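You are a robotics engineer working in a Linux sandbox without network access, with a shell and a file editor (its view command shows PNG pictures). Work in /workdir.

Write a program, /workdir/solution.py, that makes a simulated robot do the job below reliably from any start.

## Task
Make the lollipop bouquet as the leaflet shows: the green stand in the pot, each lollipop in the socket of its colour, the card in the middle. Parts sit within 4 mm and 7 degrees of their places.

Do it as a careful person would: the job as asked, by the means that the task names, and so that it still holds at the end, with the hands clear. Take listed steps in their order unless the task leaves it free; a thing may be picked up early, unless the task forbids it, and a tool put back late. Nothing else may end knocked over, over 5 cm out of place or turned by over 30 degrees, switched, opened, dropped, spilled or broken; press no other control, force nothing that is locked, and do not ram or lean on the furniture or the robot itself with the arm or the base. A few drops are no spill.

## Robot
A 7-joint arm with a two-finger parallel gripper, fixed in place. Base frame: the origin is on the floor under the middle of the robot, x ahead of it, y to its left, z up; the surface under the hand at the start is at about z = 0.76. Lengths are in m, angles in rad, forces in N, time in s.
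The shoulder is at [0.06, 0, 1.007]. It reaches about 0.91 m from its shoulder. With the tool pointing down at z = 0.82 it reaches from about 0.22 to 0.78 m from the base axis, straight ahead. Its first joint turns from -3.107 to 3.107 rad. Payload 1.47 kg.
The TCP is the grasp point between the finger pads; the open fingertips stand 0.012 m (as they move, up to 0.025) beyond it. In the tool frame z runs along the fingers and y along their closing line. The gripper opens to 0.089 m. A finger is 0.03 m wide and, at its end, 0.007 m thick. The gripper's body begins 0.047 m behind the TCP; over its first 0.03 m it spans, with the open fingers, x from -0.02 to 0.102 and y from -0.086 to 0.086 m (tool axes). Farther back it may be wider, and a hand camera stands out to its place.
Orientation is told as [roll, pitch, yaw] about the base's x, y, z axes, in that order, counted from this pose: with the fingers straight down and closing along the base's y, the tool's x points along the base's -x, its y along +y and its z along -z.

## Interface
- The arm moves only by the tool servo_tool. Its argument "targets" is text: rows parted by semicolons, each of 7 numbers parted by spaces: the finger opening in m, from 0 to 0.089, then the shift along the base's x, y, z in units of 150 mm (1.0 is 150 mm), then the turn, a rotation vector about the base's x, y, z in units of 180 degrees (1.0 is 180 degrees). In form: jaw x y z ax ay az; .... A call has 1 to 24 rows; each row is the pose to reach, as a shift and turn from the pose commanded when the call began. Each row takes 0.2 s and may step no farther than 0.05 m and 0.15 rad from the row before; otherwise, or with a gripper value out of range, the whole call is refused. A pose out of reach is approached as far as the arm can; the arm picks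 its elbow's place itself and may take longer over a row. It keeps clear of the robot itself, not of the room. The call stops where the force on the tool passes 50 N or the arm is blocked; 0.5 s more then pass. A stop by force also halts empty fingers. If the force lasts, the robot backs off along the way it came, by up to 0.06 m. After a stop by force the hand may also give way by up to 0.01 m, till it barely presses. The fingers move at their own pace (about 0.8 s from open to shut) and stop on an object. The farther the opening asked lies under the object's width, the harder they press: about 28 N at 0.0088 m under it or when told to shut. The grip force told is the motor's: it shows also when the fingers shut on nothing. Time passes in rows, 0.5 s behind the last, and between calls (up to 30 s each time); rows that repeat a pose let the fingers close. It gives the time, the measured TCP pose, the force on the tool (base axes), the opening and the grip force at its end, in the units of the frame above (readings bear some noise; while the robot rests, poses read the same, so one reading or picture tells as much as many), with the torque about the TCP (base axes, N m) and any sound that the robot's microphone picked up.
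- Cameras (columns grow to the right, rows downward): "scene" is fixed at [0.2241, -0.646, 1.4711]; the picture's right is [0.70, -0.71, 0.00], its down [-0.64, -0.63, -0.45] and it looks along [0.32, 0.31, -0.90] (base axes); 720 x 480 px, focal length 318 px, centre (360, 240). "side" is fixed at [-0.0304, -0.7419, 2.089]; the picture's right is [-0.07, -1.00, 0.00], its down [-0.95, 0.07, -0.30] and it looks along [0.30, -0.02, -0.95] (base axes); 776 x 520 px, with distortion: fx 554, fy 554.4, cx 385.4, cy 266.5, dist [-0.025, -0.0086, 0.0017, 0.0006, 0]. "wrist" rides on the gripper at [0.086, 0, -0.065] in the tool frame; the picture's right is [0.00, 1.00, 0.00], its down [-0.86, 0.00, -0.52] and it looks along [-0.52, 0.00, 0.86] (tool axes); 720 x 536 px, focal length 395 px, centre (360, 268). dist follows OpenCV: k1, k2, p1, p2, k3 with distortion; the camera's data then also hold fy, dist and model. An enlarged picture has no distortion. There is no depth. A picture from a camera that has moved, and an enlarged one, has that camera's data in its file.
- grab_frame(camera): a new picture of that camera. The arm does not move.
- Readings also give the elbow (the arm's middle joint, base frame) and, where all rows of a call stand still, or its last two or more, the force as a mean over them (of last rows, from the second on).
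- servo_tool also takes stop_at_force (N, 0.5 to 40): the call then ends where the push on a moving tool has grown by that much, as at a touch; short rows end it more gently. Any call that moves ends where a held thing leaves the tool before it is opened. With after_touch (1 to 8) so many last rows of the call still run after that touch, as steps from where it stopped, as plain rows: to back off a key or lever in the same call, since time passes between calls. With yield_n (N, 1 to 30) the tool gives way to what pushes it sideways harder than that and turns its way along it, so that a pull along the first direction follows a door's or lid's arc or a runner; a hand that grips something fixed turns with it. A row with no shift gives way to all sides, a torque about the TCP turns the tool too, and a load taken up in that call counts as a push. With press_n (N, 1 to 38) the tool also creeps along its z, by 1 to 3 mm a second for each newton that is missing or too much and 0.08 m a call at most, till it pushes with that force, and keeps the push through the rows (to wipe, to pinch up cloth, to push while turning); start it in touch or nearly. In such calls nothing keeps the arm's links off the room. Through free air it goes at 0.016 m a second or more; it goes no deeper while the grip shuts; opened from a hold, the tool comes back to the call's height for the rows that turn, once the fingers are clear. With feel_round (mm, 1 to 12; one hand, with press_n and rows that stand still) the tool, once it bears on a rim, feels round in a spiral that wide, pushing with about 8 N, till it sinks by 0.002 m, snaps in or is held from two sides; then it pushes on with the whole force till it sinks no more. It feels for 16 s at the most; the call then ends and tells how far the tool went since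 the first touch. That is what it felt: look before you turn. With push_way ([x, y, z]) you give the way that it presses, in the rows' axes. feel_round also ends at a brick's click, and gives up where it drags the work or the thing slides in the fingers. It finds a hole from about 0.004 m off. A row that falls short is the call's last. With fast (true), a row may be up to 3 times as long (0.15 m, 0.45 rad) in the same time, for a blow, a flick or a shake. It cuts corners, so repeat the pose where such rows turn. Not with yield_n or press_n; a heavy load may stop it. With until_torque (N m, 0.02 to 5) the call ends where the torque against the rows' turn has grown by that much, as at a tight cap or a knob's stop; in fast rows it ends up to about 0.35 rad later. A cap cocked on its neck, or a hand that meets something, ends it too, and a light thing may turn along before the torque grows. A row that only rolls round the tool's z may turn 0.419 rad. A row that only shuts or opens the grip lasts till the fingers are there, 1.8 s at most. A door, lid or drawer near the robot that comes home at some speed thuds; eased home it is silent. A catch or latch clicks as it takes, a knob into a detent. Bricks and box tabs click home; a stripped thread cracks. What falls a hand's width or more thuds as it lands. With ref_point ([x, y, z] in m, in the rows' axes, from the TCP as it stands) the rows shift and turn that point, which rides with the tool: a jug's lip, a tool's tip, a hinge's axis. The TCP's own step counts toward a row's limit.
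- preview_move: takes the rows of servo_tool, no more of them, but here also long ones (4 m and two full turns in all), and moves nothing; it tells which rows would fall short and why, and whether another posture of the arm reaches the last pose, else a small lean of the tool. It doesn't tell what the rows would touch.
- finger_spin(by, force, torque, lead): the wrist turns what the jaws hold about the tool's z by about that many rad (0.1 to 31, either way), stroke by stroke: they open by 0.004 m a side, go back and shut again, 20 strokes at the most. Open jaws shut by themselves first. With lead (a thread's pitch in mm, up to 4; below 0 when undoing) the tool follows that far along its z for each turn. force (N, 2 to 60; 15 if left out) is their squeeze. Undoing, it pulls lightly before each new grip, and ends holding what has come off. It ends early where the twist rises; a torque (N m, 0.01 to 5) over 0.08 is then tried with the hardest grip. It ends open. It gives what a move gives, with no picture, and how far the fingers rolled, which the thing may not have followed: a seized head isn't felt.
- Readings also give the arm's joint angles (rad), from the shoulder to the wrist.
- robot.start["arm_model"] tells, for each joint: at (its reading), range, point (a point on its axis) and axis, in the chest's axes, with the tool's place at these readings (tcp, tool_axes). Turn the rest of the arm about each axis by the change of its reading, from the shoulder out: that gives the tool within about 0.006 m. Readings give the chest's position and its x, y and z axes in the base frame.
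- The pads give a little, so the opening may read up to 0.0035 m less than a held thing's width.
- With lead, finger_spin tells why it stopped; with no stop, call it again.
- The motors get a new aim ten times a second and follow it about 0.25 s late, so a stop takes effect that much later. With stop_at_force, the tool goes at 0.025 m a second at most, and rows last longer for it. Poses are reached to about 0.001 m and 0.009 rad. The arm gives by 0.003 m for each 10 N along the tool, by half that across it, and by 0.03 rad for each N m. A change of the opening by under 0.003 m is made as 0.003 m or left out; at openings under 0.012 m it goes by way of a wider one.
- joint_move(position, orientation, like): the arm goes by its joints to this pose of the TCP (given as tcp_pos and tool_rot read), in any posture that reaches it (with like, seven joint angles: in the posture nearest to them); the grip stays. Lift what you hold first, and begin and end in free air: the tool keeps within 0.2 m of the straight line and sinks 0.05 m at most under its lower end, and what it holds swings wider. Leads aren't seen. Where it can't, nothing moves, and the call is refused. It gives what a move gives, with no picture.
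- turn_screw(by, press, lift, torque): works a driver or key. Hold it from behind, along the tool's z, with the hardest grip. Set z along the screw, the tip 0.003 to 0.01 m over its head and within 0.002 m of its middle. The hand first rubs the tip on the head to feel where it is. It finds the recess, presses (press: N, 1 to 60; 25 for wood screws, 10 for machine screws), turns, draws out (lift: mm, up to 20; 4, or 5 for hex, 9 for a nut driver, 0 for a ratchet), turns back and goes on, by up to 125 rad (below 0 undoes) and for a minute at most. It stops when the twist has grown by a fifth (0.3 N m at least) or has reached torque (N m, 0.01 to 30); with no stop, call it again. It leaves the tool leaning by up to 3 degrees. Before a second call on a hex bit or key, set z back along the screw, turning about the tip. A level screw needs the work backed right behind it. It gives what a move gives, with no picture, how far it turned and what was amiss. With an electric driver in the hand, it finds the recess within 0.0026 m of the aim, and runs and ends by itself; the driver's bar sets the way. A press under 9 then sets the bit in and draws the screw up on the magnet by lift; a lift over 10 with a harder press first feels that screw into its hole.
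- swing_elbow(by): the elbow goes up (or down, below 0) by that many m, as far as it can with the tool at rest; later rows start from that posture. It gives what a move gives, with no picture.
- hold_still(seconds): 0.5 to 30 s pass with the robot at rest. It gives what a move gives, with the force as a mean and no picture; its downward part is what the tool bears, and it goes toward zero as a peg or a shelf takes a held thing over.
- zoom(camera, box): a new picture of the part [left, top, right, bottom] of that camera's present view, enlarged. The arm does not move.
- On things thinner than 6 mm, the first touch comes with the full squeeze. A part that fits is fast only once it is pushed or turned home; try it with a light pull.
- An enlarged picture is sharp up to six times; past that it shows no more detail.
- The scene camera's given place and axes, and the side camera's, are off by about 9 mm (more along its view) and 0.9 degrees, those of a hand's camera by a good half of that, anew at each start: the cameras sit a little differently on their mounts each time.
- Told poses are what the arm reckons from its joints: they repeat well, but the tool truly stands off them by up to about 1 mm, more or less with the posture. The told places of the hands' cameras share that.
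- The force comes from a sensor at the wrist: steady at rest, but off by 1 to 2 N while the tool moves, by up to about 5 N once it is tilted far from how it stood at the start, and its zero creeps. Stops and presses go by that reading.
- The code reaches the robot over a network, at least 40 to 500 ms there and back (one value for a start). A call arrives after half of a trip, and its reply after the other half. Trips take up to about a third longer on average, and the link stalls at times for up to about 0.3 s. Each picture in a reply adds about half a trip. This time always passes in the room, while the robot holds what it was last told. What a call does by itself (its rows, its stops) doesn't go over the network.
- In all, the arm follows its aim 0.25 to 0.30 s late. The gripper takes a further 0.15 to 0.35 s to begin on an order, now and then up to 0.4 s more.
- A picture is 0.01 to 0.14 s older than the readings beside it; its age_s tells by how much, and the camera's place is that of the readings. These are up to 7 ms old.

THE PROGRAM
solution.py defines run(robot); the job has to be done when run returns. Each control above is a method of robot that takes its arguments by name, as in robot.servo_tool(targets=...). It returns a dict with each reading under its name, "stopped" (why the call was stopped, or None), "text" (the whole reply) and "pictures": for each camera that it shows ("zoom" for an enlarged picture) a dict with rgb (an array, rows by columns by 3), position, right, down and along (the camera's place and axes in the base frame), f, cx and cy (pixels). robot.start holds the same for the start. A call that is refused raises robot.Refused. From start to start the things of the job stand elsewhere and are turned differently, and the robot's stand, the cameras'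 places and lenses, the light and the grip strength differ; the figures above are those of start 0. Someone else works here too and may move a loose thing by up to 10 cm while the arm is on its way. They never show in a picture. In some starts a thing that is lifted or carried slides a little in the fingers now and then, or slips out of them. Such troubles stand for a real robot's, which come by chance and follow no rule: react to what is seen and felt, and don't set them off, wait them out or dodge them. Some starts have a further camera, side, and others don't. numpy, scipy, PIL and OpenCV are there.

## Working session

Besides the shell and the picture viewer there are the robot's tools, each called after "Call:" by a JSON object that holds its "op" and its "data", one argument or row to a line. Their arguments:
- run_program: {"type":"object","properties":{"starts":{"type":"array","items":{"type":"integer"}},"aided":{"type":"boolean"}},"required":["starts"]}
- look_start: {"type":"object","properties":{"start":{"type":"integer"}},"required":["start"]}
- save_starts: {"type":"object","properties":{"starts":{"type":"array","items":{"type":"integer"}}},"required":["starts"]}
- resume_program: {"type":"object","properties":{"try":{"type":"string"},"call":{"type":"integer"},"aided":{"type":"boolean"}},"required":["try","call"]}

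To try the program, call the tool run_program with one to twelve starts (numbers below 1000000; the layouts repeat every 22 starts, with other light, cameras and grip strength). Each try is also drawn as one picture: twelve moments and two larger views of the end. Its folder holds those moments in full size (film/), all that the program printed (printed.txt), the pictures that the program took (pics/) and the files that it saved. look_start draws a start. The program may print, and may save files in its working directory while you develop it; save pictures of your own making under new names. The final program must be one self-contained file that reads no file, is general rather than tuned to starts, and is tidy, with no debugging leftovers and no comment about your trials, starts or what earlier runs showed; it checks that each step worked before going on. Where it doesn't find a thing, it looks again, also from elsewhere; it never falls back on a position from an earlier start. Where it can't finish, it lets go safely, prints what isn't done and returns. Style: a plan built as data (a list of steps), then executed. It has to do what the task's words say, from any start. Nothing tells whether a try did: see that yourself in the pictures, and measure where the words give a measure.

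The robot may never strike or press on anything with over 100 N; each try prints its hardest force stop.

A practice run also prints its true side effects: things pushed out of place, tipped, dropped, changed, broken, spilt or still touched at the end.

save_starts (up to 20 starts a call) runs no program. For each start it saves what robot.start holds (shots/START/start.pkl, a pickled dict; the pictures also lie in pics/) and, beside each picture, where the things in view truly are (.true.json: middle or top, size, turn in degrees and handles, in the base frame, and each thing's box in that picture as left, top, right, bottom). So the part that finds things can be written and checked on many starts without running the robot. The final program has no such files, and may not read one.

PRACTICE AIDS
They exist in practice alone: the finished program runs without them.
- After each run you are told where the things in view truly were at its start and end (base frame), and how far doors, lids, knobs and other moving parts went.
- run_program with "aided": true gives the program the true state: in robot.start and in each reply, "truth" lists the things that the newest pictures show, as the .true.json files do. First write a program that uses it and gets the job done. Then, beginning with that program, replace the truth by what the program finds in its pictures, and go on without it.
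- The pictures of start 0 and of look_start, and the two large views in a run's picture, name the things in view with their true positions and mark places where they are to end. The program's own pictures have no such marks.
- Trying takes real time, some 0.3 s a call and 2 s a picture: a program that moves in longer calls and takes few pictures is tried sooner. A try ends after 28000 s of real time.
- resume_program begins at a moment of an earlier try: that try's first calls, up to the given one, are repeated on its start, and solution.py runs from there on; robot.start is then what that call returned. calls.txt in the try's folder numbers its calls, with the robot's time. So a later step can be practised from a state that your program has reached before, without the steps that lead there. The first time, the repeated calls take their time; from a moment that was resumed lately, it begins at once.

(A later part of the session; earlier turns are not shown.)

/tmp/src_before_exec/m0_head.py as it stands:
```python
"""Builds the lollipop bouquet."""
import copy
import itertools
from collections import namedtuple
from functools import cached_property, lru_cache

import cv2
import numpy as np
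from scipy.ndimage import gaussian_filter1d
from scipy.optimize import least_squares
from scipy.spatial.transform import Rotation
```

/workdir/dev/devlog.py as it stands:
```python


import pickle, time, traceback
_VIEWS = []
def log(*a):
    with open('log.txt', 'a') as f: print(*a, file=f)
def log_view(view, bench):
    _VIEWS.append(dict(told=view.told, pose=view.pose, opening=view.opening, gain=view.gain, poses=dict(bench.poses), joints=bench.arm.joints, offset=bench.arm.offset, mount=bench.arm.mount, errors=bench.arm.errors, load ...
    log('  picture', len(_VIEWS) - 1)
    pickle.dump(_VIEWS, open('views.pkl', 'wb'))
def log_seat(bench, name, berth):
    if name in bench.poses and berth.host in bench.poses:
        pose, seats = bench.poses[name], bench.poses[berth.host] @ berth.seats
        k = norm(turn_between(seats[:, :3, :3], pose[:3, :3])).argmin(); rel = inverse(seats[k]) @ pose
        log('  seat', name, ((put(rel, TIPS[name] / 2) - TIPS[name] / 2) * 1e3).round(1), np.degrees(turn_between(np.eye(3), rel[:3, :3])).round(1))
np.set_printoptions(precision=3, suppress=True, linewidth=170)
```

```bash
cd /workdir && ls && ls src dev && cat dev/mk.sh && sh dev/mk.sh && wc -l src/*.py solution.py && python3 dev/sum.py '022*' | head -120
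```

```text
dev
pics
runs
shots
solution.py
src
src_bak_020
start0
dev:
b1.py
bad.pkl
band.py
base.py
cal.pkl
cases.pkl
crop.py
dbg1.py
dbg2.py
devlog.py
e1.py
e10.py
e11.py
e12.py
e13.py
e14.py
e15.py
e2.py
e3.py
e4.py
e5.py
e6.py
e7.py
e8.py
e9.py
ed.py
g1.py
g1b.py
g2.py
gen.py
geo.py
h1.py
h2.py
h3.py
hook_card.py
hsv.py
ih.py
lib.py
mk.sh
mont.py
p1.py
p2.py
p3.py
p4.py
p5.py
p6.py
p7.py
probe_tip.py
rv.py
sum.py
sum.sh
sv.py
t1.py
t10.py
t11.py
t12.py
t13.py
t14.py
t15.py
t16.py
t17.py
t18.py
t19.py
t2.py
t20.py
t21.py
t22.py
t3.py
t4.py
t5.py
t6.py
t7.py
t8.py
t9.py
tcard.py
tcov.py
tfind.py
topv.py
tplan.py
worlds.pkl

src:
m0_head.py
m1_geom.py
m2_parts.py
m3_kin.py
m4_view.py
m5_fit.py
m5b_models.py
m6_find.py
m7_arm.py
m8_plan.py
m9_bench.py
m9b_work.py
#!/bin/sh
cd /workdir; cat src/m*.py dev/devlog.py > solution.py; python3 -m py_compile solution.py && python3 -m pyflakes solution.py 2>/dev/null; rm -rf __pycache__
    11 src/m0_head.py
   196 src/m1_geom.py
    79 src/m2_parts.py
   102 src/m3_kin.py
   132 src/m4_view.py
   167 src/m5_fit.py
   102 src/m5b_models.py
   202 src/m6_find.py
   139 src/m7_arm.py
   296 src/m8_plan.py
   165 src/m9_bench.py
   362 src/m9b_work.py
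  1969 solution.py
  3922 total
022_start0  | stand>pot h1 1.0/3.82 refit:stand,0.08,220 !the stand is not where it was | stand>pot h1 1.0/3.77 SLIP@212.1 !the stand left the fingers | stand>pot h1 1.0/3.72 held0.26 !the stand does not show in the fingers turned9.6 ok | stand>pot h1 1.0/3.82 ok | card>holder h1 1.0/2.77 ok | card>stand h1 0.94/3.36 refit:stand,0.0,1 SHORT30.3 ok ?orange | turn 112.6 ?orange | turn 66.7 ?orange
022_start10  | stand>pot h1 1.0/3.68 ok !no grasp was found !no grasp was found !no grasp was found !no grasp was found !no grasp was found !no grasp was found
022_start11  | stand>pot h1 1.0/3.95 SLIP@143.6 !the stand left the fingers | stand>pot h1 1.0/3.96 ok | card>holder h1 0.82/1.66 ok | card>stand h1 0.66/2.88 refit:stand,0.0,1 refit:stand,0.93,11 refit:stand,0.94,14 SHORT28.2 SHORT10.3 refit:stand,0.0,1 refit:stand,0.94,7 ok | turn 41.8
022_start2  | stand>pot h1 1.0/3.92 ok | card>holder h1 0.84/1.88 ok | card>holder h1 0.81/2.64 turned4.2 SHORT4.6 moved:card,5.2 | card>stand h1 0.43/3.05 ok | turn -57.6
022_start5  | stand>pot h1 1.0/3.74 ok | card>holder h1 1.0/1.68 !the fingers met something | card>holder h1 1.0/1.41 ok | card>holder h1 0.81/2.67 ok | card>stand h1 0.98/3.42 SLIP@384.4 !the card left the fingers | card>stand h1 0.56/3.0 refit:stand,0.0,1 refit:stand,0.83,26 ok ?blue | turn -9.6 ?blue
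022_start6  | stand>pot h1 1.0/3.76 ok | card>holder h1 0.8/1.51 ok | card>stand h1 0.03/1.58 turned8.0 turned8.6 SHORT30.0 ok | turn 11.5
022_start8  | stand>pot h1 1.0/3.76 ok | card>stand h1 1.0/3.79 refit:stand,0.96,7 SHORT31.0 SHORT6.0 refit:stand,0.96,4 ok | turn -58.1
022_start9  | stand>pot h1 1.0/3.96 ok ?card ?card !the card was not found
```

```bash
cd /workdir && cat src/m0_head.py src/m1_geom.py src/m2_parts.py src/m3_kin.py src/m4_view.py
```

```text
"""Builds the lollipop bouquet."""
import copy
import itertools
from collections import defaultdict, namedtuple
from functools import cached_property, lru_cache

import cv2
import numpy as np
from scipy.ndimage import gaussian_filter1d
from scipy.optimize import least_squares
from scipy.spatial.transform import Rotation


# ---------------------------------------------------------------- geometry

X, Y, Z = np.eye(3)


def norm(v):
    return np.linalg.norm(v, axis=-1)


def unit(v):
    v = np.asarray(v, float)
    return v / np.maximum(norm(v), 1e-12)[..., None]


def spin(vector):
    return Rotation.from_rotvec(vector).as_matrix()


def turn_between(start, end):
    """The rotation vector that takes one rotation matrix to another."""
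    return Rotation.from_matrix(end @ np.swapaxes(start, -1, -2)).as_rotvec()


def angle(a, b):
    return np.arccos(np.clip(unit(a) @ unit(b), -1, 1))


def heading(azimuth, elevation=0.0):
    azimuth, elevation = np.broadcast_arrays(azimuth, elevation)
    flat = np.cos(elevation)
    return np.stack([flat * np.cos(azimuth), flat * np.sin(azimuth), np.sin(elevation)], -1)


def frame(place=(0, 0, 0), axes=np.eye(3)):
    """A pose, or many poses, as 4 x 4 matrices."""
    pose = np.zeros(np.shape(axes)[:-2] + (4, 4))
    pose[..., :3, :3], pose[..., :3, 3], pose[..., 3, 3] = axes, place, 1
    return pose


def upright(place, yaw):
    return frame(place, spin(yaw * Z))


def yaw_of(pose):
    return np.arctan2(pose[1, 0], pose[0, 0])


def along(place, z, x=(0.31, 0.83, 0.46)):
    """A frame with the given z axis and its x axis as near to x as can be."""
    z = unit(z)
    y = unit(np.cross(z, x))
    return frame(place, np.array([np.cross(y, z), y, z]).T)


def shifted(pose, shift):
    pose = np.array(pose)
    pose[..., :3, 3] += shift
    return pose


def between(start, end, step, turn):
    """Poses from start to end on the straight way, at most a step and a turn apart."""
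    shift, vector = end[:3, 3] - start[:3, 3], turn_between(start[:3, :3], end[:3, :3])
    shares = span(0, 1, 1 / max(norm(shift) / step, norm(vector) / turn, 1))
    return np.array([frame(start[:3, 3] + share * shift, spin(share * vector) @ start[:3, :3]) for share in shares])


def inverse(pose):
    return np.linalg.inv(pose)


def put(pose, points):
    """Points from the frame (or from each of many frames) into its parent frame."""
    points = np.asarray(points, float)
    if pose.ndim == 2:
        return points @ pose[:3, :3].T + pose[:3, 3]
    return points @ np.swapaxes(pose[..., :3, :3], -1, -2) + pose[..., None, :3, 3]


def local(pose, points):
    return (points - pose[:3, 3]) @ pose[:3, :3]


def grid(*axes):
    return np.stack(np.meshgrid(*axes, indexing="ij"), -1).reshape(-1, len(axes))


def span(low, high, step):
    return np.linspace(low, high, int(np.ceil((high - low) / step - 1e-9)) + 1)


def climb(rate, low, high, count=2500, rounds=12):
    """Rows of values between low and high that rate well, the best first; found by varying the best ones so far."""
    chance = np.random.default_rng(0)
    rows = chance.uniform(low, high, (count, len(low)))
    for _ in range(rounds):
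        best = rows[np.argsort(-rate(rows))[:count // 50]]
        shape = (10, *best.shape)
        noise = chance.normal(size=shape) * 0.25 * 10 ** chance.uniform(-1.5, 0, shape)
        rows = np.vstack([best, *np.clip(best + noise * np.subtract(high, low), low, high)])
    return best


class Solid:
    """A box, a cylinder (about its z) or a ball, given by its pose and half sizes."""

    def __init__(self, kind, pose, half):
        self.kind, self.pose, self.half = kind, pose, np.array(half, float)

    def at(self, pose):
        return Solid(self.kind, pose @ self.pose, self.half)

    def gap(self, points):
        """Signed distance of the points."""
        p = local(self.pose, points)
        if self.kind == "ball":
            return norm(p) - self.half[0]
        if self.kind == "cylinder":
            over = [np.hypot(p[..., 0], p[..., 1]) - self.half[0], np.abs(p[..., 2]) - self.half[2]]
        else:
            over = [np.abs(p[..., k]) - self.half[k] for k in range(3)]
        outside = np.sqrt(sum(np.maximum(d, 0) ** 2 for d in over))
        return outside + np.minimum(np.maximum.reduce(over), 0)

    def line_gap(self, starts, ends):
        """The least signed distance along each segment."""
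        low, high = np.zeros(len(starts)), np.ones(len(starts))
        for _ in range(12):
            middle = (low + high) / 2
            gaps = self.gap(starts + (middle + [[-1e-4], [1e-4]])[..., None] * (ends - starts))
            rising = gaps[1] > gaps[0]
            low, high = np.where(rising, low, middle), np.where(rising, middle, high)
        return gaps.min(0)

    def beads(self, step):
        """Rows of (x, y, z, radius): small balls that trace the solid's surface."""
        hx, hy, hz = self.half
        if self.kind == "ball":
            points, radius = np.zeros((1, 3)), hx
        elif self.kind == "cylinder" and hz > hx:
            points, radius = np.outer(span(hx - hz, hz - hx, step), Z), hx
        elif self.kind == "cylinder":
            rings = grid(span(0, 2 * np.pi, step / hx), [hx - hz, hx / 2, 0])
            points, radius = heading(rings[:, 0]) * rings[:, 1:], hz
        else:
            points, radius = grid(*(span(-h, h, step) for h in self.half)), 0.0
            points = points[(np.abs(points) > self.half - 1e-9).any(1)]
        return np.c_[put(self.pose, points), np.full(len(points), radius)]


def box(xs, ys, zs):
    ends = np.sort(np.array([xs, ys, zs], float))
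    return Solid("box", frame(ends.mean(1)), (ends[:, 1] - ends[:, 0]) / 2)


def cylinder(a, b, radius):
    a, b = np.asarray(a, float), np.asarray(b, float)
    return Solid("cylinder", along((a + b) / 2, b - a), [radius, radius, norm(b - a) / 2])


def ball(centre, radius):
    return Solid("ball", frame(centre), [radius] * 3)


def beads_of(solids, step=0.005):
    return np.vstack([solid.beads(step) for solid in solids])


def clearance(poses, beads, solids, enough=0.05):
    """For each pose, how far the beads that ride on it stay from the solids (enough at most)."""
    poses = np.asarray(poses).reshape(-1, 4, 4)
    least = np.full(len(poses), enough)
    middle = beads[:, :3].mean(0)
    reach = (norm(beads[:, :3] - middle) + beads[:, 3]).max()
    middles, points = put(poses, middle[None])[:, 0], put(poses, beads[:, :3])
    for solid in solids:
        near = solid.gap(middles) - reach < least
        if near.any():
            least[near] = np.minimum(least[near], (solid.gap(points[near]) - beads[:, 3]).min(1))
    return least


def hidden(eye, points, solids, margin):
    """Which points have their line of sight pass within the margin of a solid."""
    starts = points + 0.002 * unit(eye - points)
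    middle = points.mean(0)
    spread = norm(points - middle).max()
    result = np.zeros(len(points), bool)
    sight = np.linspace(middle, eye, 24)
    for solid in solids:
        if solid.gap(sight).min() < spread + norm(sight[1] - sight[0]):
            result |= solid.line_gap(starts, eye) < margin
    return result


# ---------------------------------------------------------------- the hand

CAMERA_AT = np.array([0.086, 0.0, -0.065])
CAMERA_LOOKS = unit([-0.516, 0.0, 0.856])
WIDE_OPEN = 0.0885
NO_LOAD = np.zeros((0, 4))


def fingertip(opening):
    """How far the fingertips stand beyond the TCP; the fingers swing on 55 mm links."""
    return np.sqrt(0.055 ** 2 - (opening / 2 - 0.009) ** 2) - 0.030


def finger_solids(opening):
    y, z = opening / 2, fingertip(opening)
    solids = []
    for side in (1, -1):
        solids += [box((-0.0158, 0.0158), (side * y, side * (y + 0.007)), (z - 0.040, z)),
                   box((-0.009, 0.009), (side * y, side * (y + 0.0135)), (z - 0.040, z - 0.006)),
                   box((-0.016, 0.016), (side * y, side * (y + 0.019)), (z - 0.055, z - 0.038)),
                   box((-0.012, 0.012), (side * y, side * (y + 0.035)), (z - 0.066, z - 0.050)),
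                   box((-0.010, 0.010), (side * y, side * (0.061 + 0.64 * y)), (-0.090, z - 0.060))]
    return solids


@lru_cache(None)
def hand_beads(opening):
    """Beads on the fingertips, on the rest of the fingers and on the rest of the hand, in the tool frame."""
    body = [box((-0.021, 0.021), (-0.050, 0.050), (-0.075, -0.047)),
            box((-0.038, 0.038), (-0.050, 0.050), (-0.150, -0.075)),
            box((-0.053, -0.030), (-0.022, 0.022), (-0.112, -0.066)),
            box((0.066, 0.112), (-0.016, 0.016), (-0.095, -0.047)),
            cylinder((0.03, 0, -0.125), (0.09, 0, -0.08), 0.010),
            cylinder((0, -0.055, -0.165), (0, 0.055, -0.165), 0.012)]
    fingers = finger_solids(opening)
    blades = beads_of(fingers[0:2] + fingers[5:7], 0.0055)
    tip = blades[:, 2] > fingertip(opening) - 0.0061
    return blades[tip], blades[~tip], beads_of(fingers[2:5] + fingers[7:] + body, 0.013)


# ---------------------------------------------------------------- the workplace

# The board's frame lies in the middle of its top, with y away from the robot. The table's frame lies near it.
BOARD_TOP = 0.769
BOARD = box((-0.300, 0.300), (-0.145, 0.145), (-0.030, 0))
TABLE = box((-1.200, 0.430), (-0.195, 0.900), (-0.060, -0.009))
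GIFTS = box((-0.387, -0.214), (0.163, 0.520), (-0.009, 0.130))
CLUTTER = box((-1.200, 0.430), (0.300, 0.900), (-0.009, 0.130))
LEAFLET_LEAN = frame((0, 0, -0.009), spin(-0.525 * X))
LEAFLET = box((-0.215, 0.215), (-0.003, 0.100), (0, 0.310)).at(LEAFLET_LEAN)
HOLDER = box((-0.085, 0.085), (-0.052, 0.052), (0, 0.030))
CARD_HOLDER = box((-0.030, 0.030), (-0.025, 0.025), (0, 0.030))
CARD_HOLE = along(0.030 * Z, -Z, X)


# ---------------------------------------------------------------- the parts, each in its own frame

POT_RIM, POT_FLOOR = 0.066, 0.050
POT = [box((-0.049, 0.049), (-0.049, 0.049), (0, POT_FLOOR))] + [
    box((0.043, 0.049), (-0.049, 0.049), (POT_FLOOR, POT_RIM)).at(upright((0, 0, 0), k * np.pi / 2)) for k in range(4)]

# A socket's frame lies in its mouth, with z into the hole.
COLOURS = ("red", "yellow", "blue", "orange", "purple")
SOCKETS = {colour: along(0.0328 * heading(azimuth) + 0.0388 * Z, -heading(azimuth, np.radians(74)), heading(azimuth))
           for colour, azimuth in zip(COLOURS, np.radians(np.arange(-90, 270, 72)))}
POST = along(0.064 * Z, -Z, X)
SOCKET_DEPTH, POST_DEPTH = 0.032, 0.0585
PLATE = box((-0.0425, 0.0425), (-0.0425, 0.0425), (0, 0.006))
STAND = [PLATE, cylinder((0, 0, 0), 0.058 * Z, 0.009).at(POST),
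         *(cylinder((0, 0, 0), 0.034 * Z, 0.0062).at(socket) for socket in SOCKETS.values())]

# Lollipop and card have their frame in the middle of head and disc, with z along the stick.
HEAD, STICK = 0.015, 0.112
LOLLIPOP = [ball((0, 0, 0), HEAD), cylinder(0.029 * Z, STICK * Z, 0.00225),
            cylinder(0.014 * Z, 0.024 * Z, 0.0038), cylinder(0.023 * Z, 0.029 * Z, 0.006)]
DISC, CARD_STICK = 0.030, 0.155
CARD = [cylinder(-0.002 * Y, 0.002 * Y, DISC), cylinder(0.028 * Z, CARD_STICK * Z, 0.0029)]


# ---------------------------------------------------------------- the arm

class Kinematics:
    """Forward and inverse kinematics for many postures at once, from the robot's own arm model."""

    def __init__(self, start):
        model = start["arm_model"]
        chest = frame(start["chest position"], np.array(start["chest axes"]).T)
        self.zero = np.array(model["at"])
        self.points = put(chest, model["point"])
        self.axes = unit(np.array(model["axis"]) @ chest[:3, :3].T)
        self.tool = chest @ along(model["tcp"], model["tool_axes"][2], model["tool_axes"][0])
        self.cross = np.array([np.cross(axis, np.eye(3)).T for axis in self.axes])
        self.shoulder = self.points[0]
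        low, high = np.array(model["range"]).T
        self.low, self.high = low + 0.12, high - 0.12
        self.low[[1, 3, 5]], self.high[[1, 3, 5]] = (-0.8, 0.6, -1.2), (1.6, 2.68, 2.6)
        elbow, wrist, flange = self.points[[3, 4, 6]]
        bend = wrist + self.axes[4] * ((elbow - wrist) @ self.axes[4])
        knee = flange + self.axes[6] * ((wrist - flange) @ self.axes[6])
        self.limbs = [(3, np.c_[np.linspace(bend, wrist, 9)[:-1], np.full(8, 0.065)]),
                      (4, np.c_[wrist + np.outer([-0.04, 0, 0.04], self.axes[5]), np.full(3, 0.055)]),
                      (5, np.c_[np.linspace(knee, flange, 5), np.full(5, 0.048)])]

    def links(self, joints):
        """How each link has moved from the model's posture: (n, 7, 4, 4)."""
        change = (np.reshape(joints, (-1, 7)) - self.zero)[..., None, None]
        axes = np.eye(3) + np.sin(change) * self.cross + (1 - np.cos(change)) * (self.cross @ self.cross)
        moves = np.zeros(axes.shape[:2] + (4, 4))
        moves[..., :3, :3], moves[..., 3, 3] = axes, 1
        moves[..., :3, 3] = self.points - (axes @ self.points[..., None])[..., 0]
        for k in range(1, 7):
            moves[:, k] = moves[:, k - 1] @ moves[:, k]
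        return moves

    def forward(self, joints):
        return self.links(joints)[:, 6] @ self.tool

    def drift(self, joints, errors):
        """How the hand stands off its told pose if the joints' readings have these errors."""
        true, told = self.forward([joints + errors, joints])
        return true @ inverse(told)

    def rates(self, moves):
        """The tool's shift and (scaled) turn for each joint: (n, 7, 6)."""
        tools = (moves[:, 6] @ self.tool)[:, None, :3, 3]
        axes = (moves[..., :3, :3] @ self.axes[..., None])[..., 0]
        points = (moves[..., :3, :3] @ self.points[..., None])[..., 0] + moves[..., :3, 3]
        return np.concatenate([np.cross(axes, tools - points), 0.25 * axes], -1)

    def solve(self, poses, joints, swivel=None):
        """Joint angles from the given ones on that reach the poses, and their merit (below zero: none).

        With a swivel, the spare freedom is used to bring the third joint near it and the fifth near zero."""
        poses = np.asarray(poses).reshape(-1, 4, 4)
        joints = np.array(np.broadcast_to(joints, (len(poses), 7)))
        settle = 0 if swivel is None else 18
        for count in range(settle + 13):
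            moves = self.links(joints)
            tools, rates = moves[:, 6] @ self.tool, self.rates(moves)
            miss = np.c_[poses[:, :3, 3] - tools[:, :3, 3],
                         0.25 * turn_between(tools[:, :3, :3], poses[:, :3, :3])]
            normal = np.swapaxes(rates, 1, 2) @ rates + 2e-5 * np.eye(6)
            if count == settle + 12 or (count >= settle and np.abs(miss).max() < 2e-5):
                break
            wish = np.zeros_like(joints)
            if count < settle:
                wish[:, 2], wish[:, 4] = 0.9 * (swivel - joints[:, 2]), -0.5 * joints[:, 4]
            rest = miss - (wish[:, None] @ rates)[:, 0]
            step = wish + (rates @ np.linalg.solve(normal, rest[..., None]))[..., 0]
            joints += step / np.maximum(1, np.abs(step).max(1, keepdims=True) / 0.5)
            joints[:, 3] = np.clip(joints[:, 3], 0.5, 3.1)
        if swivel is not None:
            joints[:, 6] = (joints[:, 6] + np.pi) % (2 * np.pi) - np.pi
        room = np.minimum(joints - self.low, self.high - joints).min(-1)
        ease = 12 * (np.sqrt(np.linalg.eigvalsh(normal)[:, 0]) - 0.012)
        apart = 5 * (norm(poses[:, :2, 3] - self.shoulder[:2]) - 0.25)
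        return joints, np.where(norm(miss) < 3e-4, np.min([room, ease, apart], 0), -1.0)

    def postures(self, poses):
        """An elbow-up posture for each pose, and its merit (below zero where there is none)."""
        poses = np.asarray(poses).reshape(-1, 4, 4)
        best, merit = np.zeros((len(poses), 7)), np.full(len(poses), -1.0)
        wrists = put(poses, [[0, 0, -0.25]])[:, 0] - self.shoulder
        for swivel in (0.0, 0.8, -0.8):
            todo = np.flatnonzero((merit < 0.2) & (norm(wrists) < 0.73))
            if not len(todo):
                break
            seeds = np.tile([0, 0.3, swivel, 1.5, 0, 1.2, 0], (len(todo), 1))
            seeds[:, 0] = np.arctan2(wrists[todo, 1], wrists[todo, 0]) - 0.7 * swivel
            seeds[:, 6] = -turn_between(self.forward(seeds)[:, :3, :3], poses[todo, :3, :3])[:, 2]
            joints, value = self.solve(poses[todo], seeds, swivel)
            value *= 0.7 if swivel else 1
            better = value > merit[todo]
            best[todo[better]], merit[todo[better]] = joints[better], value[better]
        return best, merit

    def clearance(self, joints, solids):
        moves = self.links(joints)
        return np.min([clearance(moves[:, link], beads, solids) for link, beads in self.limbs], 0)


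# ---------------------------------------------------------------- pictures

NOMINAL_MOUNT = along(CAMERA_AT, CAMERA_LOOKS, Y)

# Hue and its leeway in degrees, least and most saturation and least brightness, with the board balanced to plain grey.
Tint = namedtuple("Tint", "hue leeway least most darkest", defaults=[2.0, 0.11])
TINTS = {"red": Tint(1, 10, 0.45), "orange": Tint(26, 9, 0.57), "yellow": Tint(48, 10, 0.48),
         "green": Tint(132, 26, 0.20), "blue": Tint(214.5, 6, 0.47), "purple": Tint(270, 17, 0.33),
         "pink": Tint(329, 21, 0.13, 0.56), "wood": Tint(31, 9, 0.25, 0.60), "white": Tint(0, 200, -1, 0.2, 0.69)}


class View:
    """A picture and the camera that took it."""

    def __init__(self, picture, offset=0.0, opening=None, joints=None):
        axes = np.array([picture[name] for name in ("right", "down", "along")]).T
        self.told = frame(np.array(picture["position"]) - offset, Rotation.from_matrix(axes).as_matrix())
        self.correct(np.eye(4), np.eye(4))
        self.rgb = picture["rgb"]
        self.gain = np.ones(3, np.float32)
        self.focal = picture["f"]
        self.centre = np.array([picture["cx"], picture["cy"]]) - 0.5
        self.size = np.array(self.rgb.shape[1::-1])
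        self.opening, self.joints, self.load = opening, joints, NO_LOAD
        self.tints = {}

    def correct(self, drift, mount):
        """Takes in how the hand stands off its told pose, and the camera off its told place in the hand."""
        self.pose, self.tool = drift @ self.told @ mount, drift @ self.told @ inverse(NOMINAL_MOUNT)

    def in_hand(self):
        """The same view, told in the tool's frame."""
        view = copy.copy(self)
        view.pose, view.tool = inverse(self.tool) @ self.pose, np.eye(4)
        return view

    @property
    def eye(self):
        return self.pose[:3, 3]

    @cached_property
    def smooth(self):
        return cv2.GaussianBlur(self.rgb.astype(np.float32), (0, 0), 0.8)

    @cached_property
    def whiteness(self):
        return (self.smooth * self.gain).min(-1)

    def tint(self, name):
        """How well each pixel has this tint, from 0 to 1."""
        if name not in self.tints:
            hue, saturation, value = cv2.split(cv2.cvtColor(self.smooth * self.gain / 255, cv2.COLOR_RGB2HSV))
            middle, leeway, least, most, darkest = TINTS[name]
            glare = ramp(self.smooth.max(-1), 232, 252) * (leeway < 15)
            off = np.abs((hue - middle + 180) % 360 - 180) - 5 * glare
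            saturation += 0.1 * glare
            self.tints[name] = np.float32(ramp(leeway - off, -1.5, 1.5) * ramp(value - darkest, -0.03, 0.03)
                                          * ramp(np.minimum(saturation - least, most - saturation), -0.04, 0.04))
        return self.tints[name]

    def outside(self, boxes):
        """1 where none of the boxes stands in the picture, else 0."""
        mask = np.ones(self.rgb.shape[:2], np.uint8)
        for solid in boxes:
            pixels = np.clip(self.project(put(solid.pose, grid(*[(-1, 1)] * 3) * solid.half)), -3000, 3000)
            cv2.fillConvexPoly(mask, cv2.convexHull(pixels.round().astype(np.int32)), 0)
        return mask

    def without(self, boxes):
        """The same view with these boxes blacked out."""
        view = copy.copy(self)
        view.smooth, view.tints = self.smooth * cv2.erode(self.outside(boxes), np.ones((9, 9)))[..., None], {}
        return view

    @cached_property
    def unblocked(self):
        """1 where neither the fingers nor their load stand in the picture, else 0."""
        mask = self.outside([solid.at(self.tool) for solid in finger_solids(self.opening)] if self.opening else [])
        centres = put(self.tool, self.load[:, :3])
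        for pixel, radius in zip(self.project(centres), (self.load[:, 3] + 0.007) * self.scale(centres)):
            if radius < 500:
                cv2.circle(mask, pixel.round().astype(int).tolist(), int(radius), 0, -1)
        return cv2.erode(mask, np.ones((7, 7))).astype(np.float32)

    def pixels(self, seen):
        """Where points of the camera's own frame lie in the picture."""
        return seen[..., :2] / np.maximum(seen[..., 2:], 1e-3) * self.focal + self.centre

    def project(self, points):
        return self.pixels(local(self.pose, points))

    def scale(self, points):
        """Pixels for each metre at these points."""
        return self.focal / np.maximum(local(self.pose, points)[..., 2], 1e-3)

    def rays(self, pixels):
        flat = (np.asarray(pixels) - self.centre) / self.focal
        return unit(np.concatenate([flat, np.ones_like(flat[..., :1])], -1) @ self.pose[:3, :3].T)

    def contains(self, pixels):
        return ((pixels > 3) & (pixels < self.size - 4)).all(-1)

    def shows(self, pixels):
        return self.contains(pixels) & (sample(self.unblocked, pixels) > 0.5)


def sample(image, pixels):
    """The image's values at these pixels, interpolated."""
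    flat = np.asarray(pixels, np.float32).reshape(-1, 2)
    count = len(flat)
    flat = np.pad(flat, ((0, 256 - count % 256), (0, 0))).reshape(-1, 256, 2)
    values = cv2.remap(image, np.clip(flat, -9, 9000), None, cv2.INTER_LINEAR, borderMode=cv2.BORDER_REPLICATE)
    return values.reshape(-1, *image.shape[2:])[:count].reshape(np.shape(pixels)[:-1] + image.shape[2:])


def ramp(value, low, high):
    return np.clip((value - low) / (high - low), 0, 1)


def mean_over(views, points, value):
    """The mean of value(view) at each point over the views that show it, and how many views do."""
    total = count = 0
    for view in views:
        shown = view.shows(view.project(points))
        total, count = total + value(view) * shown, count + shown
    return total / np.maximum(count, 1), count


def tint_at(views, tint, points):
    return mean_over(views, points, lambda view: sample(view.tint(tint), view.project(points)))
```

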